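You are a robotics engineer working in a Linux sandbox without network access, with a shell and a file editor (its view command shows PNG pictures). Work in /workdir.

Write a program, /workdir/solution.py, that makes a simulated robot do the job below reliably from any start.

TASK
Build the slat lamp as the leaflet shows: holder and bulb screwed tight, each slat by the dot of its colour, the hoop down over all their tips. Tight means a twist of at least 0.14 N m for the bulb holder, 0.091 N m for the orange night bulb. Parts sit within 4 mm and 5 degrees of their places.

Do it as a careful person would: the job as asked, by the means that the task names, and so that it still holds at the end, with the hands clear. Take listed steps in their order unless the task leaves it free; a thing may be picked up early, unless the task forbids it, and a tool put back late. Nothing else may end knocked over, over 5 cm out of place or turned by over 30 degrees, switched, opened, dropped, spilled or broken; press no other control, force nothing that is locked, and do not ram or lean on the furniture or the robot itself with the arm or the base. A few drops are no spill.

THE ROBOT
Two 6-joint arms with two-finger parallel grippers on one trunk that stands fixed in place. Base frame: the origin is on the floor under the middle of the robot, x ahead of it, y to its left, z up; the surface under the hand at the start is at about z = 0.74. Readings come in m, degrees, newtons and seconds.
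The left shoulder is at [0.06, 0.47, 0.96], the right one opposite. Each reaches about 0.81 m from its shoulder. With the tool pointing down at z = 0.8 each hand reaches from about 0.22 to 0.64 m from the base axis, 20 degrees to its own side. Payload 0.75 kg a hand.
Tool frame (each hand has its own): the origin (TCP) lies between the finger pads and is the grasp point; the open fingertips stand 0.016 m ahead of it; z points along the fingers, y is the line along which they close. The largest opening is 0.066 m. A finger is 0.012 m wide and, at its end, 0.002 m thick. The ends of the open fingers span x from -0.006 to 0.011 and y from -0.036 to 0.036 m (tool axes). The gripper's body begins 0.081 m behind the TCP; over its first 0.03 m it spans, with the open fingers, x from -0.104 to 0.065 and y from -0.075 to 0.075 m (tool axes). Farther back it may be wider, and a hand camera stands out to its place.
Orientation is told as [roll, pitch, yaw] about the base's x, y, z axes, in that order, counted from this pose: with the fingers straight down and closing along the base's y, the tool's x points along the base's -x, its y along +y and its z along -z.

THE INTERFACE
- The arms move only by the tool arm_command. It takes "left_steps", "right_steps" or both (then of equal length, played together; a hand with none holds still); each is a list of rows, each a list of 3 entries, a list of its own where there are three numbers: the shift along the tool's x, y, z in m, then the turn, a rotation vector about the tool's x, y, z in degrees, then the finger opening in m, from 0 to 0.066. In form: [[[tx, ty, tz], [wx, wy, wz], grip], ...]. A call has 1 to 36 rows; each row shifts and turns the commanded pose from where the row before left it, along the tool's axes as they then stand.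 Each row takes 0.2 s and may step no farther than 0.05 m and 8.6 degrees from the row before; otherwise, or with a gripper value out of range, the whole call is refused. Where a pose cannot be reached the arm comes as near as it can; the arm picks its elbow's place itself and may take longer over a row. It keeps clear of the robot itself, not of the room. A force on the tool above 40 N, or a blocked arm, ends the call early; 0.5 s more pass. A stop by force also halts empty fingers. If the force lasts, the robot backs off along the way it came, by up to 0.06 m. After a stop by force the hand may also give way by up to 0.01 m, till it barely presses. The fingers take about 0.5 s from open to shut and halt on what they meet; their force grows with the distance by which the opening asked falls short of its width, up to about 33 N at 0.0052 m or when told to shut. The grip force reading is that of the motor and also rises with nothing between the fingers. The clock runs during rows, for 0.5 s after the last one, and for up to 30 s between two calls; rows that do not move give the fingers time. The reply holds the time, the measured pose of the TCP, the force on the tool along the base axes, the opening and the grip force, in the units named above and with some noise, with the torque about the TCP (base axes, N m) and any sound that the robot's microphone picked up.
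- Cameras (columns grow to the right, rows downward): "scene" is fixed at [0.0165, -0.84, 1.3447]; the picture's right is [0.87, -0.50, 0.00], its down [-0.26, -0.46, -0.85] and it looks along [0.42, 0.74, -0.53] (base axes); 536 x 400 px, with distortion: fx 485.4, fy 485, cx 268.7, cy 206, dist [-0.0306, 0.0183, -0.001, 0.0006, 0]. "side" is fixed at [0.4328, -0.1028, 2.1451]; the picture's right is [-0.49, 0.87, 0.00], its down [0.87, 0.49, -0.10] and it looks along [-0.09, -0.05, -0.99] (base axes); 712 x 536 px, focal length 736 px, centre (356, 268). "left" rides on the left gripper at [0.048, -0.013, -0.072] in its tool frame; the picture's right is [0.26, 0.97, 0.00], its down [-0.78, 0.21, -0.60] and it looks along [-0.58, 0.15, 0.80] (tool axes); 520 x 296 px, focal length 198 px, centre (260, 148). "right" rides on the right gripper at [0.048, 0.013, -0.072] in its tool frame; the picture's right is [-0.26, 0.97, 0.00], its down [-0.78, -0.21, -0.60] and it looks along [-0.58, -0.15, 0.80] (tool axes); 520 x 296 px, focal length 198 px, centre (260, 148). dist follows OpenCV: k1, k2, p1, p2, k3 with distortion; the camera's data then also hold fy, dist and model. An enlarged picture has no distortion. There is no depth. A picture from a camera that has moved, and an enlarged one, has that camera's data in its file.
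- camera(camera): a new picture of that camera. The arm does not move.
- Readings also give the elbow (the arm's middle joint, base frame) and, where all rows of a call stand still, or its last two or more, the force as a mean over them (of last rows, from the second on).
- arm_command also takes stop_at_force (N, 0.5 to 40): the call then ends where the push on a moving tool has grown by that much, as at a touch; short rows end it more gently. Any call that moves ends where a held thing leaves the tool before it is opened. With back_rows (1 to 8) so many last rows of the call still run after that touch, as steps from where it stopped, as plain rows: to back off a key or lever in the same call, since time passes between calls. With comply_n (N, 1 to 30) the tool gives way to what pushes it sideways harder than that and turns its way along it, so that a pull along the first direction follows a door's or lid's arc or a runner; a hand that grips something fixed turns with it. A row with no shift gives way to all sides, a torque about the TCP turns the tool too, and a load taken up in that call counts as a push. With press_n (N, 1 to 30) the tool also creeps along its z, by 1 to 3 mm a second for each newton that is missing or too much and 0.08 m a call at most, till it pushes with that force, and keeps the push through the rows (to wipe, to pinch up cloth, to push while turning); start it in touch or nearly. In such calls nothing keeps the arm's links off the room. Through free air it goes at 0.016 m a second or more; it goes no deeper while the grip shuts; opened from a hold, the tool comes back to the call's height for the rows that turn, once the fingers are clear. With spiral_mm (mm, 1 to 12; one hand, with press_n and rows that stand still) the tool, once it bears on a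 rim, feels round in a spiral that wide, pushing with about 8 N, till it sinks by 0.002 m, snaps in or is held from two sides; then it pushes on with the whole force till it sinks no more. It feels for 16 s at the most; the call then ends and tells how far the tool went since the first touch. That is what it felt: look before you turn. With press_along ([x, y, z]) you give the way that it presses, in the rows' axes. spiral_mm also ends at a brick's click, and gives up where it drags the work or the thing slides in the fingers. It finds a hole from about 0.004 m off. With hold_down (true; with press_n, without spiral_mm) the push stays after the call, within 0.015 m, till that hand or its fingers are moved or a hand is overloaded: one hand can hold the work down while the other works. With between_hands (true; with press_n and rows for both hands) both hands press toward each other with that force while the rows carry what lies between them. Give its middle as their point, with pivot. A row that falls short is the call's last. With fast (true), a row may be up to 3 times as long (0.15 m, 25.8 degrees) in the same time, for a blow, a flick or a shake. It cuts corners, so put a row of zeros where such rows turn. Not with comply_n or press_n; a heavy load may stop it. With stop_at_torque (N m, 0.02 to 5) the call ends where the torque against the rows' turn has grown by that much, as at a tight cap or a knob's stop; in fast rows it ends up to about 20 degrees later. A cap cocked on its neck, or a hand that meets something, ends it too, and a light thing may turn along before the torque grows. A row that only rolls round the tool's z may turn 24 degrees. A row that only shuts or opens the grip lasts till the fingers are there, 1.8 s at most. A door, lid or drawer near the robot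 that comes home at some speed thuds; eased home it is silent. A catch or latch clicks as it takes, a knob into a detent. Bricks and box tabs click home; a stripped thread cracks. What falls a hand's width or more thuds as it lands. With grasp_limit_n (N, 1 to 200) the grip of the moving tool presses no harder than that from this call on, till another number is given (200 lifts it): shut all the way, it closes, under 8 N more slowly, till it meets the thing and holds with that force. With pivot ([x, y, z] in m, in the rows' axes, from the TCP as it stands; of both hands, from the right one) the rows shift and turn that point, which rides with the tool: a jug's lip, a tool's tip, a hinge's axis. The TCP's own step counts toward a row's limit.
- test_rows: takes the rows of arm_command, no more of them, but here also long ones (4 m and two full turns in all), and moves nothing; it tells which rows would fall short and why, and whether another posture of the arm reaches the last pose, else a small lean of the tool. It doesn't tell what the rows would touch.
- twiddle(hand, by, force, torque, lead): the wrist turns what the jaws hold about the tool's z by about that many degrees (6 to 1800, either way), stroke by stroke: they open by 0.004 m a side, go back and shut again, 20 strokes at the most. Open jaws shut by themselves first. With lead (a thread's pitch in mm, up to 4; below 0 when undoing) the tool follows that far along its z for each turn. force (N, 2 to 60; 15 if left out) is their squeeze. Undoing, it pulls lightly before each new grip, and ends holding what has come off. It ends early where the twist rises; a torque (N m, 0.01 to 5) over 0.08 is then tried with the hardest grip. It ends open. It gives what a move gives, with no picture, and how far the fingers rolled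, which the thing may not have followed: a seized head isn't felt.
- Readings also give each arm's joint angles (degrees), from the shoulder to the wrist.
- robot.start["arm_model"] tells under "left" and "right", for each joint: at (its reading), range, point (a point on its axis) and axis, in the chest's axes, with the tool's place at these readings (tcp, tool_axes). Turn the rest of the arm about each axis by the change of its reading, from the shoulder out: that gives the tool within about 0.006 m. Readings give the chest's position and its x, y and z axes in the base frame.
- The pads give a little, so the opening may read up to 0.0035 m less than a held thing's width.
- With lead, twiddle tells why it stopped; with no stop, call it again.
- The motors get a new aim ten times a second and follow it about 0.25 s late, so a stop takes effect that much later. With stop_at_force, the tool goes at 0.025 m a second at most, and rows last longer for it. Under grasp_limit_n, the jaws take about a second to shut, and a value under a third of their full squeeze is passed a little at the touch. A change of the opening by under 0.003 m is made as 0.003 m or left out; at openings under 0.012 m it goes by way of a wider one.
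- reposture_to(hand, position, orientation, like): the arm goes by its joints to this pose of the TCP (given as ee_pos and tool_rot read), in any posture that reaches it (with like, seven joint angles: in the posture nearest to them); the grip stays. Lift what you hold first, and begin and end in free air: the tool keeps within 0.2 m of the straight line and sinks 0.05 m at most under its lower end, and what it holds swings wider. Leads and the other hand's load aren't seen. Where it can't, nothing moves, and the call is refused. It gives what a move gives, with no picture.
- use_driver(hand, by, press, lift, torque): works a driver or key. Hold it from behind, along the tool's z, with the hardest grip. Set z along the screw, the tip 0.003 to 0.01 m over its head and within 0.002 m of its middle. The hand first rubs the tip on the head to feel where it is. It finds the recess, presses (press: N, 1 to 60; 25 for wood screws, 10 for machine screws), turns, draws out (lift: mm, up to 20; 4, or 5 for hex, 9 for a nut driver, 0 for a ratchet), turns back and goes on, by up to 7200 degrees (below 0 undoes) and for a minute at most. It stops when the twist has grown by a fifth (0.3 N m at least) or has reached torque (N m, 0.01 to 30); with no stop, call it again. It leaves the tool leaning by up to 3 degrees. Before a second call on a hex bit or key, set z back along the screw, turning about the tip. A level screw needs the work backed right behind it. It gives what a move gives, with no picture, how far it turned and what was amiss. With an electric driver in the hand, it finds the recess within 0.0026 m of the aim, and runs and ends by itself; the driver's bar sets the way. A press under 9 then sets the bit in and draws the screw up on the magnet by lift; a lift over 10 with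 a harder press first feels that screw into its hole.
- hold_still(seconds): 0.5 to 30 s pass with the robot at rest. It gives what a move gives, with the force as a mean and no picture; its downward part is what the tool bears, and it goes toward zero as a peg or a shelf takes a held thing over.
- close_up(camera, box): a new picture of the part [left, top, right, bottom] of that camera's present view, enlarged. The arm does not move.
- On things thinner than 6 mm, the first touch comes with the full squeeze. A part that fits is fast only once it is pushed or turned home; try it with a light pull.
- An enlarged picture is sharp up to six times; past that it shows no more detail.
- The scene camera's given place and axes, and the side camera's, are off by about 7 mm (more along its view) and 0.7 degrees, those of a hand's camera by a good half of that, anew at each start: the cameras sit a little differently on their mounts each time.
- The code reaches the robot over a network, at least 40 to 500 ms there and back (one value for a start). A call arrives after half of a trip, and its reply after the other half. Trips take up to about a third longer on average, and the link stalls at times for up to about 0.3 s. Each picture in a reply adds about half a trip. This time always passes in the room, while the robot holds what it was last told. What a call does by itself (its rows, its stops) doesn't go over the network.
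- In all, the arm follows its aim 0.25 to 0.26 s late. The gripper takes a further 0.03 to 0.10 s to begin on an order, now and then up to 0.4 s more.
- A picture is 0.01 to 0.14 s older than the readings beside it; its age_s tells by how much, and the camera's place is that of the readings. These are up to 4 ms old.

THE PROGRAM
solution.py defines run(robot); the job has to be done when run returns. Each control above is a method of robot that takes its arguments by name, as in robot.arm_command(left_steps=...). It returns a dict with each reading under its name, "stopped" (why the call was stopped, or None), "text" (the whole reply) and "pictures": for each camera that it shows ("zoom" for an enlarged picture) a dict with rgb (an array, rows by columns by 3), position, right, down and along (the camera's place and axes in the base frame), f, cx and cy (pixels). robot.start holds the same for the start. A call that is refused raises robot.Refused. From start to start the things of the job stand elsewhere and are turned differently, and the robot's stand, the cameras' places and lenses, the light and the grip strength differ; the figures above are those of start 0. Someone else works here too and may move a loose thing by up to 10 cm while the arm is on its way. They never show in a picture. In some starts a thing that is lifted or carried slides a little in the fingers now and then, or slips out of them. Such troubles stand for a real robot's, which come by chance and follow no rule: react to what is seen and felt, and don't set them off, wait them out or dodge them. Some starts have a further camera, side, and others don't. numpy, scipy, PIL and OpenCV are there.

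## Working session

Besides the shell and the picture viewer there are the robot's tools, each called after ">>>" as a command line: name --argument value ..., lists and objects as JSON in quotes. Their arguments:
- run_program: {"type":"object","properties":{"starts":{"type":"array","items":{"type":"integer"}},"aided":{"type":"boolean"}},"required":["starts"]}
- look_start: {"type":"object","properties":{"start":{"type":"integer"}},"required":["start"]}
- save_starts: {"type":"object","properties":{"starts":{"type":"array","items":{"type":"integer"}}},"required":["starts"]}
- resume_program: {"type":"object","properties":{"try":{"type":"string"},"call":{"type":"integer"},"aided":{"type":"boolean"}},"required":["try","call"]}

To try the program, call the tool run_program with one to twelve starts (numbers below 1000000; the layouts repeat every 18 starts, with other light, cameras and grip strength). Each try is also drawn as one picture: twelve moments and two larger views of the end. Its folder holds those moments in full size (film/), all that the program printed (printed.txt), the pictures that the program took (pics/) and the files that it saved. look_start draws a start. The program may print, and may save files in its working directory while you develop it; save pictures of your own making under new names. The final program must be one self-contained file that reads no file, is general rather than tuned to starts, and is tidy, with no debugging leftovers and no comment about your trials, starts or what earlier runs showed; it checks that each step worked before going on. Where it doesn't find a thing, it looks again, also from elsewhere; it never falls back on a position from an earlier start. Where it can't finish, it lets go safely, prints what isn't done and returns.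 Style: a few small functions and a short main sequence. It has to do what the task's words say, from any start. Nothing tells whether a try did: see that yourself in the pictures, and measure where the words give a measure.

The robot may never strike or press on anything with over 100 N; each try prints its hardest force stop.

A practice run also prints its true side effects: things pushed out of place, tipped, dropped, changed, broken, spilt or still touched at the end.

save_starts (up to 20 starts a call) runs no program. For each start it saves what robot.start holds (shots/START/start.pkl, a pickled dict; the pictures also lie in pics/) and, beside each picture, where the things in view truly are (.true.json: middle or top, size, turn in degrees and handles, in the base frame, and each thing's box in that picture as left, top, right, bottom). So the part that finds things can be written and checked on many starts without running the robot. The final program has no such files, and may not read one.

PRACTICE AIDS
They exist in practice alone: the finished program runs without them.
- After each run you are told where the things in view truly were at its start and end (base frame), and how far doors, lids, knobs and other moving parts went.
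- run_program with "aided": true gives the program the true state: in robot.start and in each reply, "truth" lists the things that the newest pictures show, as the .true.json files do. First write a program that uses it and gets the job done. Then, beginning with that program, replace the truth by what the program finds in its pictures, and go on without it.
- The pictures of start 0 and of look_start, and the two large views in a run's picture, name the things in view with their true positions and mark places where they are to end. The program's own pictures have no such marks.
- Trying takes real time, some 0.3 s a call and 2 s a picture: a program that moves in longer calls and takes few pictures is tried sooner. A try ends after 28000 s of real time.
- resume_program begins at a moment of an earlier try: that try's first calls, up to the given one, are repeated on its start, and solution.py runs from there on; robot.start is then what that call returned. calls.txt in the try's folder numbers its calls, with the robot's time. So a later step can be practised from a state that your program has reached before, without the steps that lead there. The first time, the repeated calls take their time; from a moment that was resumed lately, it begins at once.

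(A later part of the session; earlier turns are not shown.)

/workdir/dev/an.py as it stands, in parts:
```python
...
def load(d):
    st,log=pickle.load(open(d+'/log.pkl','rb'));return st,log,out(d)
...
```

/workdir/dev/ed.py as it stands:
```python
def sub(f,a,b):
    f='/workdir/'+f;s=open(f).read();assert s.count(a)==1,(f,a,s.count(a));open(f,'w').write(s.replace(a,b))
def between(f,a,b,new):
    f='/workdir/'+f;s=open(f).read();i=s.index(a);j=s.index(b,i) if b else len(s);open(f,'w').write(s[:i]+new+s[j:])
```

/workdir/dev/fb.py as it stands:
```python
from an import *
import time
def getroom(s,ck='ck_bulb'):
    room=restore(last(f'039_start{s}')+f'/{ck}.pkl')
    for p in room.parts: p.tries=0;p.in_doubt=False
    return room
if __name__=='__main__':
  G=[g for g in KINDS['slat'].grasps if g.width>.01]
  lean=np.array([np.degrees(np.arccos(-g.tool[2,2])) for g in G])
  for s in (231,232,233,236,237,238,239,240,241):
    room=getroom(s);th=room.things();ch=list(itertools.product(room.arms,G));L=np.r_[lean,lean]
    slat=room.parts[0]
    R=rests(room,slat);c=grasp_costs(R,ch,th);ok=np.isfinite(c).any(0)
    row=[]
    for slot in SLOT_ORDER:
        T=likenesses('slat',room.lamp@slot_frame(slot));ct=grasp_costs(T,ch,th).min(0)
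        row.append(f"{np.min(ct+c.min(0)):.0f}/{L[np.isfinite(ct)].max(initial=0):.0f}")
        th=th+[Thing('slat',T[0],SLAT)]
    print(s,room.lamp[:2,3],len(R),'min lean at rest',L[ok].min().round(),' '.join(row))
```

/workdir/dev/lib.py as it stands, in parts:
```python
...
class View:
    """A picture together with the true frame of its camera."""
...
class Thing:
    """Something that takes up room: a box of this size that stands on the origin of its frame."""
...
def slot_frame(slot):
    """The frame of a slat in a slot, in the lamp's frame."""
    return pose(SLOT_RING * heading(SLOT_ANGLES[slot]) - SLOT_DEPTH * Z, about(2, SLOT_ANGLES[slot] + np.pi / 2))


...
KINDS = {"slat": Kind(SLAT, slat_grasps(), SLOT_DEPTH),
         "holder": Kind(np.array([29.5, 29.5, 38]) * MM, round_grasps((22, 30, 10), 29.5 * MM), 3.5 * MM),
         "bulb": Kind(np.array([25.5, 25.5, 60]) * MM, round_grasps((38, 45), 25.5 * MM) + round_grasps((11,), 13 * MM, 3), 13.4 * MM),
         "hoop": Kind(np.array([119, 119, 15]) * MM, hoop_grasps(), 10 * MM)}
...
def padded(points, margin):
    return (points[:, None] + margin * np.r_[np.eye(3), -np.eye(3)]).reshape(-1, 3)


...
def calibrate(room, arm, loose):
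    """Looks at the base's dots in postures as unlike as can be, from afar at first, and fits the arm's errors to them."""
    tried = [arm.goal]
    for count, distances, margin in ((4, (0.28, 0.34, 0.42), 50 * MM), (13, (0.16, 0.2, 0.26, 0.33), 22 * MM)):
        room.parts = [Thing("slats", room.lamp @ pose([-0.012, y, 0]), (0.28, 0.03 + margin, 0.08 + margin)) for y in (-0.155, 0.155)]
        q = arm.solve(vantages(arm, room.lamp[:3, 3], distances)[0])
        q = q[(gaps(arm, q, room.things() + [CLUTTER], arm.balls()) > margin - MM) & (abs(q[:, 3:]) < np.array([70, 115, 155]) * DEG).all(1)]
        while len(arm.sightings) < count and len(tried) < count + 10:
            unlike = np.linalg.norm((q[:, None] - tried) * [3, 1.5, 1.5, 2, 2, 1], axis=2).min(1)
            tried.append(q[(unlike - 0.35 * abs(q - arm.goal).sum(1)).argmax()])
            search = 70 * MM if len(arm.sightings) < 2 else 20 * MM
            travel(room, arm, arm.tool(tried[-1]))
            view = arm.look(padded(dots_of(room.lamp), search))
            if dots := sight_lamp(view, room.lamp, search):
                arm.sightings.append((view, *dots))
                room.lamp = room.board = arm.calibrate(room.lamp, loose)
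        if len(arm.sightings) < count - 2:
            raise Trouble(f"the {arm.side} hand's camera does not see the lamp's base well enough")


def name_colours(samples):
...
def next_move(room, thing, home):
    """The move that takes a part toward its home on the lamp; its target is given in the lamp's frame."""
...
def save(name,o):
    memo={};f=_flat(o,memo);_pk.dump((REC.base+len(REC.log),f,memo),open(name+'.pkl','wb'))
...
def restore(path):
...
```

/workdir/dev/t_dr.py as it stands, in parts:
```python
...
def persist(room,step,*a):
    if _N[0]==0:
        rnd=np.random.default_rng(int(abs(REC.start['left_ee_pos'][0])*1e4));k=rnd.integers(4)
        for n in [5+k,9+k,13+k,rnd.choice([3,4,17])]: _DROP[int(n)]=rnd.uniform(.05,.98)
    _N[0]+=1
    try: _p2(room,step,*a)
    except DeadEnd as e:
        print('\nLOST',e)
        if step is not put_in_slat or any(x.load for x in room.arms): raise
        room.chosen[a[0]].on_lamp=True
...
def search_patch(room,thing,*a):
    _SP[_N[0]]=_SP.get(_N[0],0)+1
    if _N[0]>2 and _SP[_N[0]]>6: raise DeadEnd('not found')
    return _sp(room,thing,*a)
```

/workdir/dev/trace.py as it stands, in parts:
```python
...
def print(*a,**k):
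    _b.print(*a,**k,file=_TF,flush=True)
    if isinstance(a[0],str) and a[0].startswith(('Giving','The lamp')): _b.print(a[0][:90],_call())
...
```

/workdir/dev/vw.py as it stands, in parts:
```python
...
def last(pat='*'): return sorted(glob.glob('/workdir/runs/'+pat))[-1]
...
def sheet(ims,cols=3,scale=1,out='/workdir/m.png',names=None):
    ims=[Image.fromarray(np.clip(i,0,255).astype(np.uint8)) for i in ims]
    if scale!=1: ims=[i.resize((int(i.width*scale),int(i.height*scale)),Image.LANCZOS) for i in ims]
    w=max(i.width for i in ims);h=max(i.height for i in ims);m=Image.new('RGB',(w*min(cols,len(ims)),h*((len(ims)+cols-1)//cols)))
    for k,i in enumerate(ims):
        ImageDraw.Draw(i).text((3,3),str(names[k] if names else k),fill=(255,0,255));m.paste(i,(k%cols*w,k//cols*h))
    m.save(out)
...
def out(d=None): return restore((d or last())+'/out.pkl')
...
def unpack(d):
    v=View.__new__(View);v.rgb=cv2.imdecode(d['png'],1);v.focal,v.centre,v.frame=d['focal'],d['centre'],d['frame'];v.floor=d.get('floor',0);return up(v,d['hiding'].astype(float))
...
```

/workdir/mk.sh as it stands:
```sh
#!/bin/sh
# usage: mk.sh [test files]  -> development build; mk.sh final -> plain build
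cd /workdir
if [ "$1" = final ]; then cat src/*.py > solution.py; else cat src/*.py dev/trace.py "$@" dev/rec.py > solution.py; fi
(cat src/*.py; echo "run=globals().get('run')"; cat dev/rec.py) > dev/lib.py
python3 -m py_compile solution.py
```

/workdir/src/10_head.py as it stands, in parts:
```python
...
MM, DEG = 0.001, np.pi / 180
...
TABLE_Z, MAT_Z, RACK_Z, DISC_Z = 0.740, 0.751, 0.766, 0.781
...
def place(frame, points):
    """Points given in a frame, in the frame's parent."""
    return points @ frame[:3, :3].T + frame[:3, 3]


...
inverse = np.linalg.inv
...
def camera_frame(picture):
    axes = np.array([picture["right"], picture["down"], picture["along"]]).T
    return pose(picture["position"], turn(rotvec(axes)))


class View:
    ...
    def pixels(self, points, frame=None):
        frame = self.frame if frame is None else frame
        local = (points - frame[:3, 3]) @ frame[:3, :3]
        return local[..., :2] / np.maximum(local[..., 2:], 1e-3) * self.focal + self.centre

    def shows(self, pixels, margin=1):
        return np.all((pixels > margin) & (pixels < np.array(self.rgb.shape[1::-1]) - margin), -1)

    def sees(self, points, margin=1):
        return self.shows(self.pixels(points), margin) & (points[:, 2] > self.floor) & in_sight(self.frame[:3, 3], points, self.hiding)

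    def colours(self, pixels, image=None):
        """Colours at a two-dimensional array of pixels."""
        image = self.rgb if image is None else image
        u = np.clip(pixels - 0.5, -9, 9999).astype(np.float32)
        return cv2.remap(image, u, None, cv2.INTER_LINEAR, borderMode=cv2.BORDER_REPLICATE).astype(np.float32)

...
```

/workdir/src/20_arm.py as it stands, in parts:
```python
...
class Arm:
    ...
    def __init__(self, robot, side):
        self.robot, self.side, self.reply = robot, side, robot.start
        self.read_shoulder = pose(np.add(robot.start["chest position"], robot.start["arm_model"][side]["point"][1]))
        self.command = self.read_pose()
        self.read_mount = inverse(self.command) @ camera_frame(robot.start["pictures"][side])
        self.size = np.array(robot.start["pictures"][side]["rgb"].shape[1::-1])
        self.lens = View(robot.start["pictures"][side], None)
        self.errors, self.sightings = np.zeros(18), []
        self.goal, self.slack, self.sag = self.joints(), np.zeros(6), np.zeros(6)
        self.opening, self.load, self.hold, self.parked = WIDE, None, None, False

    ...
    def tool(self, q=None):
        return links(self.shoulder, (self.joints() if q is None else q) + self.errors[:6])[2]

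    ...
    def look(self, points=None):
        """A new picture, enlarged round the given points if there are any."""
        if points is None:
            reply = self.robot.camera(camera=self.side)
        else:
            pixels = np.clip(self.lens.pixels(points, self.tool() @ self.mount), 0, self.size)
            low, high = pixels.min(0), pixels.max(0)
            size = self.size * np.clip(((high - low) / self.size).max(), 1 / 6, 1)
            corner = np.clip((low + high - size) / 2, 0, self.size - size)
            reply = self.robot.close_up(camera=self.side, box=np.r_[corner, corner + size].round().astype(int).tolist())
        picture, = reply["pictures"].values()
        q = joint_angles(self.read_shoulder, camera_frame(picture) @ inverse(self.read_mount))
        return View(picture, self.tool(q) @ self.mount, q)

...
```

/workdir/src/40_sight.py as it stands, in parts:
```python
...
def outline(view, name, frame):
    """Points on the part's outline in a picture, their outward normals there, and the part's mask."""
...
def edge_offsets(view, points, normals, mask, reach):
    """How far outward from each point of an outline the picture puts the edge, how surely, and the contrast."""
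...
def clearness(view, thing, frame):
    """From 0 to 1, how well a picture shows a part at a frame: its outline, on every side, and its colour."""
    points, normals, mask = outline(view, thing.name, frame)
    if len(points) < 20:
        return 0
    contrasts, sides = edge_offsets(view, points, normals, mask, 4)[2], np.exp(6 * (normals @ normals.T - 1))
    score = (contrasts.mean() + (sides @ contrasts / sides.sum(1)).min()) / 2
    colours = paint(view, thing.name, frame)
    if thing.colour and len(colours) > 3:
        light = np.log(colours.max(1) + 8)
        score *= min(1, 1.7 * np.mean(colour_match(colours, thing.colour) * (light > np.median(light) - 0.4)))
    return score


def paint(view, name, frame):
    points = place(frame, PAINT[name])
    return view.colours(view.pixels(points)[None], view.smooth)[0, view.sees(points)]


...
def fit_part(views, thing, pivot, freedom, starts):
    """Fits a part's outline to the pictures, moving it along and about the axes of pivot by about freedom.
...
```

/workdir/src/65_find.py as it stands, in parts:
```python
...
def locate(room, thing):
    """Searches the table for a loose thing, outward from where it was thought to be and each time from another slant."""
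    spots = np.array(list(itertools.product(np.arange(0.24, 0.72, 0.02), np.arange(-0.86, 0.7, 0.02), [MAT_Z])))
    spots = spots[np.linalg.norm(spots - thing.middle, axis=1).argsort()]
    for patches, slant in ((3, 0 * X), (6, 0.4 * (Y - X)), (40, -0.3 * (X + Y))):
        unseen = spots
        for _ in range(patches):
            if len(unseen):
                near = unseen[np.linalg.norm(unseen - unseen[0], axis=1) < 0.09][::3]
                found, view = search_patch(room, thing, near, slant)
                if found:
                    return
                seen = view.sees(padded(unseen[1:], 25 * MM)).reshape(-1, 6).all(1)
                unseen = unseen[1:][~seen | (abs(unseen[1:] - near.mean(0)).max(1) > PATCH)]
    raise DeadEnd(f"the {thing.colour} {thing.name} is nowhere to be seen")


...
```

```bash
cd /workdir/dev && sed -n '/take holder/,$p' ../runs/041_start261/trace.txt | head -3 | cut -c1-300; python3 - <<'E'
from ed import *
between('src/40_sight.py','''    points, normals, mask = outline(view, thing.name, frame)
    if len(points) < 20:''','''    colours = paint(''','''    points, normals, mask = outline(view, thing.name, frame)
    if len(points) < 20:
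        return 0
    legible = view.colours(view.pixels(points)[None], view.smooth)[0, :, 1] < 248  # glare tells nothing either way
    if legible.mean() < 0.35:
        return 0
    points, normals = points[legible], normals[legible]
    contrasts, sides = edge_offsets(view, points, normals, mask, 4)[2], np.exp(6 * (normals @ normals.T - 1))
    score = (contrasts.mean() + (sides @ contrasts / sides.sum(1)).min()) / 2 * (0.7 + 0.3 * legible.mean())
''')
sub('src/65_find.py','''                seen = view.sees(padded(unseen[1:], 25 * MM)).reshape(-1, 6).all(1)
''','''                seen = view.sees(padded(unseen[1:] + (DISC_Z - MAT_Z + 25 * MM) * Z, 20 * MM)).reshape(-1, 6).all(1)
''')
E
cd /workdir && ./mk.sh dev/t_dr.py && cd dev && python3 - <<'E'
from vw import *
for s in (262,260):
  O=out(last(f'041_start{s}'))
  for i,o in enumerate(O):
    if o[0]=='fit' and o[1] in('holder','bulb'):
        V=[unpack(v) for v in o[2]];th=Thing(o[1],o[3],KINDS[o[1]].size,o[9]);r=fit_part(V,th,o[6],o[7],4);d=inverse(o[4])@th.frame
        print(s,i,o[1],len(V),round(o[5],2),round(r,2),(d[:3,3]/MM).round(1),(th.middle).round(3))
E
```

```text
@110 take holder cream [-42 -342 -14] r cost 10 lean -55 w30 ->[0 0 6] #21 c0.27 [0.0 0.0 0.0 -0.0 -0.0 0.0]Mishap: the holder is not where it was.
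 exam@115 #22 c0.62 [-0.0 0.4 -0.3 0.1 -0.0 1.4] ev0.19 ev0.13 again [-42.1 -342.4 -14.5] [1.00 -0.02 0.00]
@119 take holder cream [-42 -342 -14] r cost 11 lean 45 w30 ->[0 0 6] #23 c0.62 [-0.1 -0.1 0.4 0.2 0.0 -0.0]
262 12 holder 1 0.43 0.37 [-1.1 -0.5  3.2] [ 0.4  -0.3   0.77]
262 13 holder 2 0.11 0.13 [-0.  0. -0.] [ 0.4  -0.3   0.77]
262 14 holder 1 0.59 0.59 [0. 0. 0.] [ 0.33 -0.41  0.77]
262 15 holder 1 0.59 0.59 [-0.5 -0.3  0.4] [ 0.33 -0.41  0.77]
262 16 holder 2 0.41 0.55 [-1.5 -0.2  0.3] [ 0.33 -0.41  0.77]
262 17 holder 2 0.45 0.53 [ 0. -0.  0.] [ 0.33 -0.41  0.77]
262 18 bulb 1 0.62 0.62 [ 0.5  0.2 -0.1] [ 0.39 -0.3   0.76]
262 19 bulb 1 0.6 0.6 [ 0.8  0.3 -0.1] [ 0.39 -0.3   0.76]
262 20 bulb 2 0.6 0.59 [ 0. -0.  0.] [ 0.39 -0.3   0.76]
262 23 holder 1 0.38 0.59 [ 0.5 -0.2 -0.2] [ 0.33 -0.41  0.77]
262 24 holder 2 0.42 0.56 [0. 0. 0.] [ 0.33 -0.41  0.77]
262 25 holder 1 0.43 0.53 [0. 0. 0.] [ 0.33 -0.41  0.77]
262 26 holder 2 0.12 0.08 [0. 0. 0.] [ 0.38 -0.38  0.87]
262 27 holder 1 0.69 0.69 [-0.  0.  0.] [ 0.38 -0.37  0.77]
262 28 holder 1 0.68 0.68 [-0. -0.  0.] [ 0.38 -0.37  0.77]
262 29 holder 2 0.54 0.55 [ 0. -0. -0.] [ 0.38 -0.37  0.77]
262 30 holder 1 0.4 0.52 [-0.6 -0.2 -0.4] [ 0.38 -0.37  0.77]
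262 31 holder 2 0.56 0.59 [0. 0. 0.] [ 0.38 -0.37  0.77]
262 32 holder 1 0.66 0.65 [0. 0. 0.] [ 0.38 -0.37  0.77]
262 33 holder 1 0.77 0.76 [-0.  0.  0.] [ 0.4  -0.04  0.83]
260 12 holder 1 0.7 0.7 [-0.  0.  0.] [ 0.41 -0.25  0.76]
260 13 holder 1 0.7 0.7 [ 0.   0.1 -0. ] [ 0.41 -0.25  0.76]
260 14 holder 2 0.56 0.56 [0. 0. 0.] [ 0.41 -0.25  0.77]
260 15 bulb 1 0.82 0.82 [ 0.9 -0.4 -0.2] [ 0.45 -0.41  0.76]
260 16 bulb 2 0.65 0.64 [ 0.1 -0.   0. ] [ 0.45 -0.41  0.76]
260 19 holder 1 0.73 0.73 [0. 0. 0.] [ 0.41 -0.25  0.77]
260 20 holder 2 0.11 0 [-0.  0. -0.] [ 0.6  -0.31  0.98]
```

```bash
cd /workdir/dev && python3 - <<'E'
from ed import *
sub('src/20_arm.py','''        self.errors, self.sightings = np.zeros(18), []
''','''        self.errors, self.sightings, self.gain = np.zeros(18), [], 1
''')
sub('src/20_arm.py','''        return View(picture, self.tool(q) @ self.mount, q)''','''        return View({**picture, "rgb": cv2.convertScaleAbs(picture["rgb"], alpha=self.gain)}, self.tool(q) @ self.mount, q)''')
sub('src/65_find.py','''does not see the lamp's base well enough")
''','''does not see the lamp's base well enough")
    arm.gain *= max(1, 145 / np.median([view.rgb[..., 1] for view, _, _ in arm.sightings]))
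''')
sub('src/65_find.py','arm.gain *= max','arm.gain = max')
sub('dev/t_dr.py','rnd.choice([3,4,17])','rnd.choice([4,4,17,17,3])')
sub('dev/t_dr.py','_SP[_N[0]]>6','_SP[_N[0]]>9')
E
cd /workdir && ./mk.sh dev/t_dr.py && cd dev && python3 - <<'E'
from fb import *
import lib
room=getroom(231);s=room.parts[0];s.move=next_move(room,s,slot_frame(0));room.chosen={0:s}
class R: base=0;log=[]
lib.REC=R
for a in room.arms: a.robot=R
save('/tmp/x',room);r=restore('/tmp/x.pkl');print(r.parts[0].move.arm is r.arms[0] or r.parts[0].move.arm is r.arms[1],r.chosen[0] is r.parts[0],type(r.parts[0].move.grasp))
st,log=pickle.load(open(last('041_start261')+'/log.pkl','rb'));print({l[2]['pictures']['zoom']['rgb'].dtype for l in log if l[0]=='close_up'},{cv2.imdecode(l[2]['pictures']['zoom']['rgb'],1).shape for l in log if l[0]=='close_up'},st['pictures']['left']['rgb'].flags['C_CONTIGUOUS'],st['pictures']['left']['rgb'].dtype)
E
```

```text
True True <class 'lib.Grasp'>
{dtype('uint8')} {(296, 520, 3)} True uint8
```

>>> run_program --starts '[272,273,274,275,276,277,278,279,280,281]' --aided true

```text
start 272: the program ran to its end; ended at 681 s after 296 calls; force stops 0; side effects: none; picture: runs/042_start272/film.png
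truly, at the start (base frame, m): shade slat middle [0.324, -0.295, 0.813], turned -90.0 degrees; shade slat middle [0.278, 0.015, 0.813], turned -90.0 degrees; shade slat middle [0.416, -0.295, 0.813], turned -90.0 degrees; shade slat middle [0.462, 0.015, 0.813], turned -90.0 degrees; shade slat middle [0.37, 0.015, 0.813], turned -90.0 degrees; shade slat middle [0.462, -0.295, 0.813], turned -90.0 degrees; shade slat middle [0.508, 0.015, 0.813], turned -90.0 degrees; shade slat middle [0.278, -0.295, 0.813], turned -90.0 degrees; shade slat middle [0.508, -0.295, 0.813], turned -90.0 degrees; shade slat middle [0.416, 0.015, 0.813], turned -90.0 degrees; shade slat middle [0.324, 0.015, 0.813], turned -90.0 degrees; shade slat middle [0.37, -0.295, 0.813], turned -90.0 degrees; grooved hoop middle [0.414, 0.126, 0.758], turned 60.0 degrees; bulb holder middle [0.359, -0.503, 0.766], turned -145.0 degrees; orange night bulb middle [0.453, -0.369, 0.763], turned -1.0 degrees; slotted lamp base middle [0.405, -0.14, 0.771], turned -90.0 degrees
truly, at the end (base frame, m): shade slat middle [0.323, -0.295, 0.813], turned -90.0 degrees; shade slat middle [0.277, 0.015, 0.813], turned -90.0 degrees; shade slat middle [0.415, -0.295, 0.813], turned -90.0 degrees; shade slat middle [0.461, 0.015, 0.813], turned -90.0 degrees; shade slat middle [0.369, 0.015, 0.813], turned -90.0 degrees; shade slat middle [0.461, -0.295, 0.813], turned -90.0 degrees; shade slat middle [0.507, 0.015, 0.813], turned -90.0 degrees; shade slat middle [0.277, -0.295, 0.813], turned -90.0 degrees; shade slat middle [0.507, -0.295, 0.813], turned -90.0 degrees; shade slat middle [0.415, 0.015, 0.813], turned -90.0 degrees; shade slat middle [0.323, 0.015, 0.813], turned -90.0 degrees; shade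 slat middle [0.369, -0.295, 0.813], turned -90.0 degrees; grooved hoop middle [0.414, 0.126, 0.758], turned 60.0 degrees; bulb holder middle [0.405, -0.141, 0.8], turned -29.0 degrees; orange night bulb middle [0.448, -0.231, 0.763], turned 84.0 degrees
Giving up, as the bulb cannot be reached. Not done: screw in the bulb, put in slat 1, put  294

start 273: the program ran to its end; ended at 2602 s after 1074 calls; force stops 0; side effects: none; picture: runs/042_start273/film.png
truly, at the start (base frame, m): shade slat middle [0.374, -0.395, 0.813], turned -90.0 degrees; shade slat middle [0.328, -0.085, 0.813], turned -90.0 degrees; shade slat middle [0.466, -0.395, 0.813], turned -90.0 degrees; shade slat middle [0.512, -0.085, 0.813], turned -90.0 degrees; shade slat middle [0.42, -0.085, 0.813], turned -90.0 degrees; shade slat middle [0.512, -0.395, 0.813], turned -90.0 degrees; shade slat middle [0.558, -0.085, 0.813], turned -90.0 degrees; shade slat middle [0.328, -0.395, 0.813], turned -90.0 degrees; shade slat middle [0.558, -0.395, 0.813], turned -90.0 degrees; shade slat middle [0.466, -0.085, 0.813], turned -90.0 degrees; shade slat middle [0.374, -0.085, 0.813], turned -90.0 degrees; shade slat middle [0.42, -0.395, 0.813], turned -90.0 degrees; grooved hoop middle [0.487, 0.09, 0.758], turned 58.0 degrees; bulb holder middle [0.379, -0.6, 0.766], turned 14.0 degrees; orange night bulb middle [0.53, -0.505, 0.763], turned -179.0 degrees; slotted lamp base middle [0.455, -0.24, 0.771], turned -90.0 degrees
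truly, at the end (base frame, m): shade slat middle [0.48, -0.281, 0.828], turned -151.0 degrees; shade slat middle [0.414, -0.263, 0.827], turned 119.0 degrees; shade slat middle [0.432, -0.28, 0.827], turned 149.0 degrees; shade slat middle [0.498, -0.216, 0.827], turned 119.0 degrees; shade slat middle [0.411, -0.075, 0.769], turned -148.0 degrees; shade slat middle [0.456, -0.191, 0.827], turned 179.0 degrees; shade slat middle [0.505, -0.241, 0.828], turned -90.0 degrees; shade slat middle [0.464, -0.338, 0.753], turned 96.0 degrees; shade slat middle [0.408, -0.239, 0.827], turned -91.0 degrees; shade slat middle [0.497, -0.263, 0.828], turned -121.0 degrees; shade slat middle [0.431, -0.198, 0.827], turned -151.0 degrees; shade slat middle [0.414, -0.216, 0.827], turned -121.0 degrees; grooved hoop middle [0.457, -0.237, 0.888], turned -32.0 degrees; bulb holder middle [0.455, -0.24, 0.8], turned 170.0 degrees; orange night bulb middle [0.455, -0.24, 0.832], turned 59.0 degrees; slotted lamp base middle [0.455, -0.24, 0.771], turned -91.0 degrees
The lamp is built. 1074

start 274: the program did not end by itself; ended at 1502 s after 596 calls; force stops 0; side effects: none; picture: runs/042_start274/film.png
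truly, at the start (base frame, m): shade slat middle [0.374, -0.245, 0.813], turned -90.0 degrees; shade slat middle [0.328, 0.065, 0.813], turned -90.0 degrees; shade slat middle [0.466, -0.245, 0.813], turned -90.0 degrees; shade slat middle [0.512, 0.065, 0.813], turned -90.0 degrees; shade slat middle [0.42, 0.065, 0.813], turned -90.0 degrees; shade slat middle [0.512, -0.245, 0.813], turned -90.0 degrees; shade slat middle [0.558, 0.065, 0.813], turned -90.0 degrees; shade slat middle [0.328, -0.245, 0.813], turned -90.0 degrees; shade slat middle [0.558, -0.245, 0.813], turned -90.0 degrees; shade slat middle [0.466, 0.065, 0.813], turned -90.0 degrees; shade slat middle [0.374, 0.065, 0.813], turned -90.0 degrees; shade slat middle [0.42, -0.245, 0.813], turned -90.0 degrees; grooved hoop middle [0.407, 0.17, 0.758], turned 61.0 degrees; bulb holder middle [0.441, -0.315, 0.766], turned -32.0 degrees; orange night bulb middle [0.479, -0.366, 0.763], turned -73.0 degrees; slotted lamp base middle [0.455, -0.09, 0.771], turned -90.0 degrees
truly, at the end (base frame, m): shade slat middle [0.373, -0.245, 0.813], turned -90.0 degrees; shade slat middle [0.327, 0.065, 0.813], turned -90.0 degrees; shade slat middle [0.465, -0.245, 0.813], turned -90.0 degrees; shade slat middle [0.444, 0.03, 0.753], turned -86.0 degrees; shade slat middle [0.462, 0.033, 0.756], turned -97.0 degrees; shade slat middle [0.511, -0.245, 0.813], turned -90.0 degrees; shade slat middle [0.557, 0.065, 0.813], turned -90.0 degrees; shade slat middle [0.327, -0.245, 0.813], turned -90.0 degrees; shade slat middle [0.557, -0.245, 0.813], turned -90.0 degrees; shade slat middle [0.497, -0.114, 0.827], turned -120.0 degrees; shade slat middle [0.503, -0.09, 0.827], turned -90.0 degrees; shade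 slat middle [0.419, -0.245, 0.813], turned -90.0 degrees; grooved hoop middle [0.407, 0.17, 0.758], turned 61.0 degrees; bulb holder middle [0.455, -0.09, 0.8], turned 140.0 degrees; orange night bulb middle [0.455, -0.09, 0.832], turned -89.0 degrees; slotted lamp base middle [0.455, -0.09, 0.771], turned -90.0 degrees

start 275: the program ran to its end; ended at 2376 s after 967 calls; force stops 0; side effects: none; picture: runs/042_start275/film.png
truly, at the start (base frame, m): shade slat middle [0.424, -0.345, 0.813], turned -90.0 degrees; shade slat middle [0.378, -0.035, 0.813], turned -90.0 degrees; shade slat middle [0.516, -0.345, 0.813], turned -90.0 degrees; shade slat middle [0.562, -0.035, 0.813], turned -90.0 degrees; shade slat middle [0.47, -0.035, 0.813], turned -90.0 degrees; shade slat middle [0.562, -0.345, 0.813], turned -90.0 degrees; shade slat middle [0.608, -0.035, 0.813], turned -90.0 degrees; shade slat middle [0.378, -0.345, 0.813], turned -90.0 degrees; shade slat middle [0.608, -0.345, 0.813], turned -90.0 degrees; shade slat middle [0.516, -0.035, 0.813], turned -90.0 degrees; shade slat middle [0.424, -0.035, 0.813], turned -90.0 degrees; shade slat middle [0.47, -0.345, 0.813], turned -90.0 degrees; grooved hoop middle [0.533, 0.185, 0.758], turned 121.0 degrees; bulb holder middle [0.483, -0.513, 0.766], turned 177.0 degrees; orange night bulb middle [0.576, -0.458, 0.763], turned 96.0 degrees; slotted lamp base middle [0.505, -0.19, 0.771], turned -90.0 degrees
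truly, at the end (base frame, m): shade slat middle [0.529, -0.232, 0.827], turned 29.0 degrees; shade slat middle [0.506, -0.142, 0.827], turned 179.0 degrees; shade slat middle [0.481, -0.231, 0.827], turned 149.0 degrees; shade slat middle [0.547, -0.166, 0.827], turned -61.0 degrees; shade slat middle [0.53, -0.149, 0.827], turned 149.0 degrees; shade slat middle [0.463, -0.214, 0.827], turned 119.0 degrees; shade slat middle [0.548, -0.083, 0.753], turned -90.0 degrees; shade slat middle [0.465, -0.165, 0.828], turned -121.0 degrees; shade slat middle [0.458, -0.189, 0.827], turned -90.0 degrees; shade slat middle [0.547, -0.214, 0.827], turned -121.0 degrees; shade slat middle [0.482, -0.148, 0.827], turned -151.0 degrees; shade slat middle [0.505, -0.238, 0.827], turned 179.0 degrees; grooved hoop middle [0.506, -0.19, 0.887], turned 137.0 degrees; bulb holder middle [0.505, -0.19, 0.8], turned 148.0 degrees; orange night bulb middle [0.505, -0.19, 0.832], turned 46.0 degrees
The lamp is built. 967

start 276: the program ran to its end; ended at 650 s after 238 calls; force stops 0; side effects: none; picture: runs/042_start276/film.png
truly, at the start (base frame, m): shade slat middle [0.324, -0.395, 0.813], turned -90.0 degrees; shade slat middle [0.278, -0.085, 0.813], turned -90.0 degrees; shade slat middle [0.416, -0.395, 0.813], turned -90.0 degrees; shade slat middle [0.462, -0.085, 0.813], turned -90.0 degrees; shade slat middle [0.37, -0.085, 0.813], turned -90.0 degrees; shade slat middle [0.462, -0.395, 0.813], turned -90.0 degrees; shade slat middle [0.508, -0.085, 0.813], turned -90.0 degrees; shade slat middle [0.278, -0.395, 0.813], turned -90.0 degrees; shade slat middle [0.508, -0.395, 0.813], turned -90.0 degrees; shade slat middle [0.416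, -0.085, 0.813], turned -90.0 degrees; shade slat middle [0.324, -0.085, 0.813], turned -90.0 degrees; shade slat middle [0.37, -0.395, 0.813], turned -90.0 degrees; grooved hoop middle [0.374, 0.05, 0.758], turned -56.0 degrees; bulb holder middle [0.368, -0.707, 0.755], turned 98.0 degrees; orange night bulb middle [0.452, -0.655, 0.752], turned 74.0 degrees; slotted lamp base middle [0.405, -0.24, 0.771], turned -90.0 degrees
truly, at the end (base frame, m): shade slat middle [0.324, -0.395, 0.813], turned -90.0 degrees; shade slat middle [0.278, -0.085, 0.813], turned -90.0 degrees; shade slat middle [0.416, -0.395, 0.813], turned -90.0 degrees; shade slat middle [0.462, -0.085, 0.813], turned -90.0 degrees; shade slat middle [0.37, -0.085, 0.813], turned -90.0 degrees; shade slat middle [0.462, -0.395, 0.813], turned -90.0 degrees; shade slat middle [0.508, -0.085, 0.813], turned -90.0 degrees; shade slat middle [0.278, -0.395, 0.813], turned -90.0 degrees; shade slat middle [0.508, -0.395, 0.813], turned -90.0 degrees; shade slat middle [0.416, -0.085, 0.813], turned -90.0 degrees; shade slat middle [0.324, -0.085, 0.813], turned -90.0 degrees; shade slat middle [0.37, -0.395, 0.813], turned -90.0 degrees; grooved hoop middle [0.374, 0.05, 0.758], turned -56.0 degrees; bulb holder middle [0.368, -0.707, 0.755], turned 98.0 degrees; orange night bulb middle [0.452, -0.655, 0.752], turned 74.0 degrees; slotted lamp base middle [0.405, -0.24, 0.771], turned -90.0 degrees
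Giving up, as the cream holder is nowhere to be seen. Not done: find the parts, screw in t 237

start 277: the program ran to its end; ended at 2545 s after 955 calls; force stops 0; side effects: none; picture: runs/042_start277/film.png
truly, at the start (base frame, m): shade slat middle [0.324, -0.195, 0.813], turned -90.0 degrees; shade slat middle [0.278, 0.115, 0.813], turned -90.0 degrees; shade slat middle [0.416, -0.195, 0.813], turned -90.0 degrees; shade slat middle [0.462, 0.115, 0.813], turned -90.0 degrees; shade slat middle [0.37, 0.115, 0.813], turned -90.0 degrees; shade slat middle [0.462, -0.195, 0.813], turned -90.0 degrees; shade slat middle [0.508, 0.115, 0.813], turned -90.0 degrees; shade slat middle [0.278, -0.195, 0.813], turned -90.0 degrees; shade slat middle [0.508, -0.195, 0.813], turned -90.0 degrees; shade slat middle [0.416, 0.115, 0.813], turned -90.0 degrees; shade slat middle [0.324, 0.115, 0.813], turned -90.0 degrees; shade slat middle [0.37, -0.195, 0.813], turned -90.0 degrees; grooved hoop middle [0.38, 0.221, 0.758], turned 167.0 degrees; bulb holder middle [0.376, -0.287, 0.766], turned 123.0 degrees; orange night bulb middle [0.439, -0.309, 0.763], turned 139.0 degrees; slotted lamp base middle [0.405, -0.04, 0.771], turned -90.0 degrees
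truly, at the end (base frame, m): shade slat middle [0.323, -0.195, 0.813], turned -90.0 degrees; shade slat middle [0.447, -0.064, 0.827], turned -121.0 degrees; shade slat middle [0.381, -0.081, 0.827], turned 149.0 degrees; shade slat middle [0.447, -0.016, 0.827], turned -60.0 degrees; shade slat middle [0.352, 0.061, 0.753], turned -111.0 degrees; shade slat middle [0.461, -0.195, 0.813], turned -90.0 degrees; shade slat middle [0.382, 0.002, 0.827], turned 29.0 degrees; shade slat middle [0.296, 0.271, 0.813], turned 176.0 degrees; shade slat middle [0.507, -0.195, 0.813], turned -90.0 degrees; shade slat middle [0.406, 0.008, 0.827], turned -1.0 degrees; shade slat middle [0.453, -0.04, 0.827], turned -92.0 degrees; shade slat middle [0.369, -0.195, 0.813], turned -90.0 degrees; grooved hoop middle [0.38, 0.221, 0.758], turned 167.0 degrees; bulb holder middle [0.405, -0.04, 0.8], turned 76.0 degrees; orange night bulb middle [0.405, -0.04, 0.832], turned -123.0 degrees
Giving up, as the same step keeps failing. Not done: put in slat 8, put in slat 9, put in  945

start 278: the program ran to its end; ended at 1111 s after 518 calls; force stops 0; side effects: none; picture: runs/042_start278/film.png
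truly, at the start (base frame, m): shade slat middle [0.324, -0.195, 0.813], turned -90.0 degrees; shade slat middle [0.278, 0.115, 0.813], turned -90.0 degrees; shade slat middle [0.416, -0.195, 0.813], turned -90.0 degrees; shade slat middle [0.462, 0.115, 0.813], turned -90.0 degrees; shade slat middle [0.37, 0.115, 0.813], turned -90.0 degrees; shade slat middle [0.462, -0.195, 0.813], turned -90.0 degrees; shade slat middle [0.508, 0.115, 0.813], turned -90.0 degrees; shade slat middle [0.278, -0.195, 0.813], turned -90.0 degrees; shade slat middle [0.508, -0.195, 0.813], turned -90.0 degrees; shade slat middle [0.416, 0.115, 0.813], turned -90.0 degrees; shade slat middle [0.324, 0.115, 0.813], turned -90.0 degrees; shade slat middle [0.37, -0.195, 0.813], turned -90.0 degrees; grooved hoop middle [0.377, 0.267, 0.758], turned -79.0 degrees; bulb holder middle [0.403, -0.249, 0.766], turned 61.0 degrees; orange night bulb middle [0.438, -0.413, 0.763], turned -140.0 degrees; slotted lamp base middle [0.405, -0.04, 0.771], turned -90.0 degrees
truly, at the end (base frame, m): shade slat middle [0.323, -0.195, 0.813], turned -90.0 degrees; shade slat middle [0.277, 0.115, 0.813], turned -90.0 degrees; shade slat middle [0.415, -0.195, 0.813], turned -90.0 degrees; shade slat middle [0.461, 0.115, 0.813], turned -90.0 degrees; shade slat middle [0.369, 0.115, 0.813], turned -90.0 degrees; shade slat middle [0.461, -0.195, 0.813], turned -90.0 degrees; shade slat middle [0.507, 0.115, 0.813], turned -90.0 degrees; shade slat middle [0.277, -0.195, 0.813], turned -90.0 degrees; shade slat middle [0.507, -0.195, 0.813], turned -90.0 degrees; shade slat middle [0.415, 0.115, 0.813], turned -90.0 degrees; shade slat middle [0.267, -0.326, 0.753], turned -93.0 degrees;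 shade slat middle [0.369, -0.195, 0.813], turned -90.0 degrees; grooved hoop middle [0.377, 0.267, 0.758], turned -79.0 degrees; bulb holder middle [0.405, -0.04, 0.8], turned -15.0 degrees; orange night bulb middle [0.405, -0.04, 0.832], turned 40.0 degrees
Giving up, as the same step keeps failing. Not done: put in slat 1, put in slat 2, put in  512

start 279: the program ran to its end; ended at 2625 s after 1052 calls; force stops 0; side effects: none; picture: runs/042_start279/film.png
truly, at the start (base frame, m): shade slat middle [0.374, -0.345, 0.813], turned -90.0 degrees; shade slat middle [0.328, -0.035, 0.813], turned -90.0 degrees; shade slat middle [0.466, -0.345, 0.813], turned -90.0 degrees; shade slat middle [0.512, -0.035, 0.813], turned -90.0 degrees; shade slat middle [0.42, -0.035, 0.813], turned -90.0 degrees; shade slat middle [0.512, -0.345, 0.813], turned -90.0 degrees; shade slat middle [0.558, -0.035, 0.813], turned -90.0 degrees; shade slat middle [0.328, -0.345, 0.813], turned -90.0 degrees; shade slat middle [0.558, -0.345, 0.813], turned -90.0 degrees; shade slat middle [0.466, -0.035, 0.813], turned -90.0 degrees; shade slat middle [0.374, -0.035, 0.813], turned -90.0 degrees; shade slat middle [0.42, -0.345, 0.813], turned -90.0 degrees; grooved hoop middle [0.466, 0.109, 0.758], turned -131.0 degrees; bulb holder middle [0.405, -0.53, 0.766], turned -112.0 degrees; orange night bulb middle [0.549, -0.601, 0.752], turned 110.0 degrees; slotted lamp base middle [0.455, -0.19, 0.771], turned -90.0 degrees
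truly, at the end (base frame, m): shade slat middle [0.479, -0.232, 0.827], turned -150.0 degrees; shade slat middle [0.413, -0.214, 0.827], turned -60.0 degrees; shade slat middle [0.431, -0.232, 0.827], turned 150.0 degrees; shade slat middle [0.413, -0.166, 0.827], turned -119.0 degrees; shade slat middle [0.479, -0.149, 0.827], turned 151.0 degrees; shade slat middle [0.455, -0.142, 0.827], turned 0.0 degrees; shade slat middle [0.503, -0.19, 0.827], turned -90.0 degrees; shade slat middle [0.496, -0.166, 0.827], turned 119.0 degrees; shade slat middle [0.407, -0.19, 0.827], turned -90.0 degrees; shade slat middle [0.496, -0.214, 0.827], turned -120.0 degrees; shade slat middle [0.431, -0.148, 0.827], turned -150.0 degrees; shade slat middle [0.455, -0.238, 0.827], turned -180.0 degrees; grooved hoop middle [0.454, -0.19, 0.887], turned -143.0 degrees; bulb holder middle [0.455, -0.19, 0.8], turned 152.0 degrees; orange night bulb middle [0.455, -0.19, 0.832], turned -83.0 degrees; slotted lamp base middle [0.455, -0.19, 0.771], turned -90.0 degrees
The lamp is built. 1052

start 280: the program did not end by itself; ended at 1989 s after 886 calls; force stops 0; side effects: none; picture: runs/042_start280/film.png
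truly, at the start (base frame, m): shade slat middle [0.324, -0.195, 0.813], turned -90.0 degrees; shade slat middle [0.278, 0.115, 0.813], turned -90.0 degrees; shade slat middle [0.416, -0.195, 0.813], turned -90.0 degrees; shade slat middle [0.462, 0.115, 0.813], turned -90.0 degrees; shade slat middle [0.37, 0.115, 0.813], turned -90.0 degrees; shade slat middle [0.462, -0.195, 0.813], turned -90.0 degrees; shade slat middle [0.508, 0.115, 0.813], turned -90.0 degrees; shade slat middle [0.278, -0.195, 0.813], turned -90.0 degrees; shade slat middle [0.508, -0.195, 0.813], turned -90.0 degrees; shade slat middle [0.416, 0.115, 0.813], turned -90.0 degrees; shade slat middle [0.324, 0.115, 0.813], turned -90.0 degrees; shade slat middle [0.37, -0.195, 0.813], turned -90.0 degrees; grooved hoop middle [0.346, 0.248, 0.758], turned 10.0 degrees; bulb holder middle [0.328, -0.413, 0.766], turned -96.0 degrees; orange night bulb middle [0.397, -0.305, 0.763], turned 102.0 degrees; slotted lamp base middle [0.405, -0.04, 0.771], turned -90.0 degrees
truly, at the end (base frame, m): shade slat middle [0.268, -0.059, 0.753], turned -90.0 degrees; shade slat middle [0.446, -0.063, 0.827], turned -119.0 degrees; shade slat middle [0.38, -0.081, 0.827], turned 150.0 degrees; shade slat middle [0.446, -0.015, 0.827], turned -60.0 degrees; shade slat middle [0.428, 0.003, 0.827], turned -30.0 degrees; shade slat middle [0.461, -0.195, 0.813], turned -90.0 degrees; shade slat middle [0.38, 0.003, 0.827], turned 30.0 degrees; shade slat middle [0.404, -0.087, 0.827], turned -180.0 degrees; shade slat middle [0.428, -0.081, 0.827], turned -151.0 degrees; shade slat middle [0.404, 0.009, 0.827], turned 0.0 degrees; shade slat middle [0.452, -0.039, 0.827], turned -90.0 degrees; shade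 slat middle [0.363, -0.015, 0.827], turned -120.0 degrees; grooved hoop middle [0.346, 0.248, 0.758], turned 10.0 degrees; bulb holder middle [0.404, -0.039, 0.8], turned -25.0 degrees; orange night bulb middle [0.404, -0.039, 0.832], turned -98.0 degrees; slotted lamp base middle [0.404, -0.039, 0.771], turned -90.0 degrees

start 281: the program ran to its end; ended at 1864 s after 842 calls; force stops 0; side effects: none; picture: runs/042_start281/film.png
truly, at the start (base frame, m): shade slat middle [0.324, -0.395, 0.813], turned -90.0 degrees; shade slat middle [0.278, -0.085, 0.813], turned -90.0 degrees; shade slat middle [0.416, -0.395, 0.813], turned -90.0 degrees; shade slat middle [0.462, -0.085, 0.813], turned -90.0 degrees; shade slat middle [0.37, -0.085, 0.813], turned -90.0 degrees; shade slat middle [0.462, -0.395, 0.813], turned -90.0 degrees; shade slat middle [0.508, -0.085, 0.813], turned -90.0 degrees; shade slat middle [0.278, -0.395, 0.813], turned -90.0 degrees; shade slat middle [0.508, -0.395, 0.813], turned -90.0 degrees; shade slat middle [0.416, -0.085, 0.813], turned -90.0 degrees; shade slat middle [0.324, -0.085, 0.813], turned -90.0 degrees; shade slat middle [0.37, -0.395, 0.813], turned -90.0 degrees; grooved hoop middle [0.418, 0.038, 0.758], turned -88.0 degrees; bulb holder middle [0.399, -0.492, 0.766], turned 132.0 degrees; orange night bulb middle [0.42, -0.658, 0.752], turned 44.0 degrees; slotted lamp base middle [0.405, -0.24, 0.771], turned -90.0 degrees
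truly, at the end (base frame, m): shade slat middle [0.428, -0.28, 0.827], turned -151.0 degrees; shade slat middle [0.446, -0.263, 0.827], turned 60.0 degrees; shade slat middle [0.454, -0.239, 0.827], turned -90.0 degrees; shade slat middle [0.448, -0.214, 0.827], turned 120.0 degrees; shade slat middle [0.295, -0.548, 0.753], turned -134.0 degrees; shade slat middle [0.461, -0.395, 0.813], turned -90.0 degrees; shade slat middle [0.381, -0.197, 0.827], turned -150.0 degrees; shade slat middle [0.363, -0.215, 0.827], turned -121.0 degrees; shade slat middle [0.429, -0.196, 0.827], turned 150.0 degrees; shade slat middle [0.405, -0.193, 0.827], turned -180.0 degrees; shade slat middle [0.381, -0.281, 0.827], turned -30.0 degrees; shade slat middle [0.405, -0.288, 0.827], turned 180.0 degrees; grooved hoop middle [0.418, 0.038, 0.758], turned -88.0 degrees; bulb holder middle [0.404, -0.239, 0.8], turned -24.0 degrees; orange night bulb middle [0.404, -0.239, 0.832], turned -15.0 degrees; slotted lamp base middle [0.404, -0.239, 0.771], turned -90.0 degrees
Giving up, as the slat cannot be reached. Not done: put in slat 11, put in slat 12, put on 831
```

```bash
cd /workdir; for s in 274 280; do echo "== $s"; ls runs/042_start$s | tr '\n' ' '; cat runs/042_start$s/printed.txt | tail -5; tail -3 runs/042_start$s/calls.txt; tail -4 runs/042_start$s/trace.txt | cut -c1-600; done; echo; tail -3 runs/042_start276/trace.txt | cut -c1-900
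```

```text
== 274
calls.txt ck_find_base.pkl ck_find_parts.pkl ck_put_in_slat0.pkl ck_put_in_slat11.pkl ck_screw_inbulb.pkl ck_screw_inholder.pkl ck_unreach6.pkl film film.png pics printed.txt solution.py trace.txt 594 1499.6 s arm_command
595 1501.7 s arm_command
596 1502.0 s close_up
    watch  !find_route@554: there is no free way for the left arm
 route 5s dots6/0.4 route 5s #39 c0.81 [-1.1 -2.2 -8.8 -2.6 0.3 2.2]
    low 5.7 [-1.4 0.1 27.3][0.3 -0.8 23.3][-0.5 -0.2 21.3][-0.4 0.5 19.5][0.7 0.2 15.4][0.1 -0.7 10.6][0.4 -0.0 5.8][1.5 1.6 5.8][1.8 1.5 5.7] rot [0.2 -0.0 -0.2] [0.9 -0.8 -0.1] #40 c0.08 [-0.0 0.0 0.0 -0.0 -0.0 0.0] exam@576 #41 c0.07 [-0.0 0.0 0.0 -0.0 -0.0 0.0]
@586 locate slat
== 280
calls.txt ck_find_base.pkl ck_find_parts.pkl ck_put_in_slat0.pkl ck_put_in_slat1.pkl ck_put_in_slat10.pkl ck_put_in_slat11.pkl ck_put_in_slat2.pkl ck_put_in_slat3.pkl ck_put_in_slat4.pkl ck_put_in_slat5.pkl ck_put_in_slat8.pkl ck_put_in_slat9.pkl ck_screw_inbulb.pkl ck_screw_inholder.pkl film film.png pics printed.txt solution.py trace.txt 884 1981.2 s close_up
885 1988.1 s arm_command
886 1988.3 s close_up
@855 take slat red [-81 -155 33] r cost 9 lean 5 w3 ->[-48 0 -16] #73 c0.86 [-1.3 -3.4 0.0 -2.1 -0.1 1.3]
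    desc True [-0.0 -0.4 21.5][-1.0 -0.4 10.5][-0.3 0.1 5.0][0.1 0.0 -0.8] w1.9 DROP@867 at [-64 -20 24]Mishap: dropped.
 exam@869 #74 c0.23 [0.0 0.0 -0.0 -0.0 -0.0 -0.0]
@878 locate slat

@94 locate holder exam@150 #14 c0.40 [0.0 -0.0 0.0 0.0 0.0 -0.0] exam@154 #15 c0.41 [0.0 0.0 0.0 -0.0 0.0 -0.0] exam@170 #17 c0.20 [-0.0 0.0 -0.0 -0.0 -0.0 -0.0] exam@196 #19 c0.22 [0.0 0.0 0.0 0.0 -0.0 -0.0]
LOST the cream holder is nowhere to be seen
Giving up, as the cream holder is nowhere to be seen. Not done: find the parts, screw in the holder, screw in the bulb, put in slat 1, put in slat 2, put in slat 3, put in slat 4, put in slat 5, put in slat 6, put in slat 7, put in slat 8, put in slat 9, put in slat 10, put in slat 11, put in slat 12, put on the hoop, clear the hands.
```

```bash
cd /workdir/dev && rm -f ../m.png && python3 - <<'E'
from vw import *
d=last('042_start276');st,log=pickle.load(open(d+'/log.pkl','rb'));O=out(d)
ims=[];names=[]
for i,l in enumerate(log):
    if l[0]=='close_up' and i>93:
        p,=l[2]['pictures'].values();v=View({**p,'rgb':cv2.imdecode(p['rgb'],1)},camera_frame(p));u=v.pixels(np.array([.368,-.707,.755]))
        if v.shows(u,-20): ims.append(v.rgb);names.append(f'{i} {u.round()}')
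print(names,[(i,o[8],round(o[5],2),place(o[4],Z*.019).round(3)) for i,o in enumerate(O) if o[1]=='holder'])
sheet(ims[:9],3,0.8,names=names)
E
```

```text
['96 [ 71. 134.]', '102 [ 72. 118.]', '107 [281. 300.]', '117 [479. 269.]', '123 [340. 266.]', '127 [469. 208.]', '131 [459. 178.]', '135 [320. 222.]', '149 [345. 158.]', '151 [222. 158.]', '153 [185. 171.]', '155 [185. 173.]', '157 [224. 158.]', '169 [298. 235.]', '208 [362.  66.]'] [(12, 150, np.float64(0.44), array([ 0.38, -0.7 ,  0.76])), (13, 150, np.float64(0.43), array([ 0.38, -0.7 ,  0.76])), (14, 154, np.float64(0.4), array([ 0.38, -0.7 ,  0.76])), (15, 158, np.float64(0.41), array([ 0.38, -0.7 ,  0.76])), (16, 170, np.float64(0.43), array([ 0.52, -0.79,  0.76])), (17, 174, np.float64(0.2), array([ 0.52, -0.79,  0.76])), (18, 196, np.float64(0.48), array([ 0.5 , -0.64,  0.76])), (19, 200, np.float64(0.22), array([ 0.5 , -0.64,  0.76]))]
```

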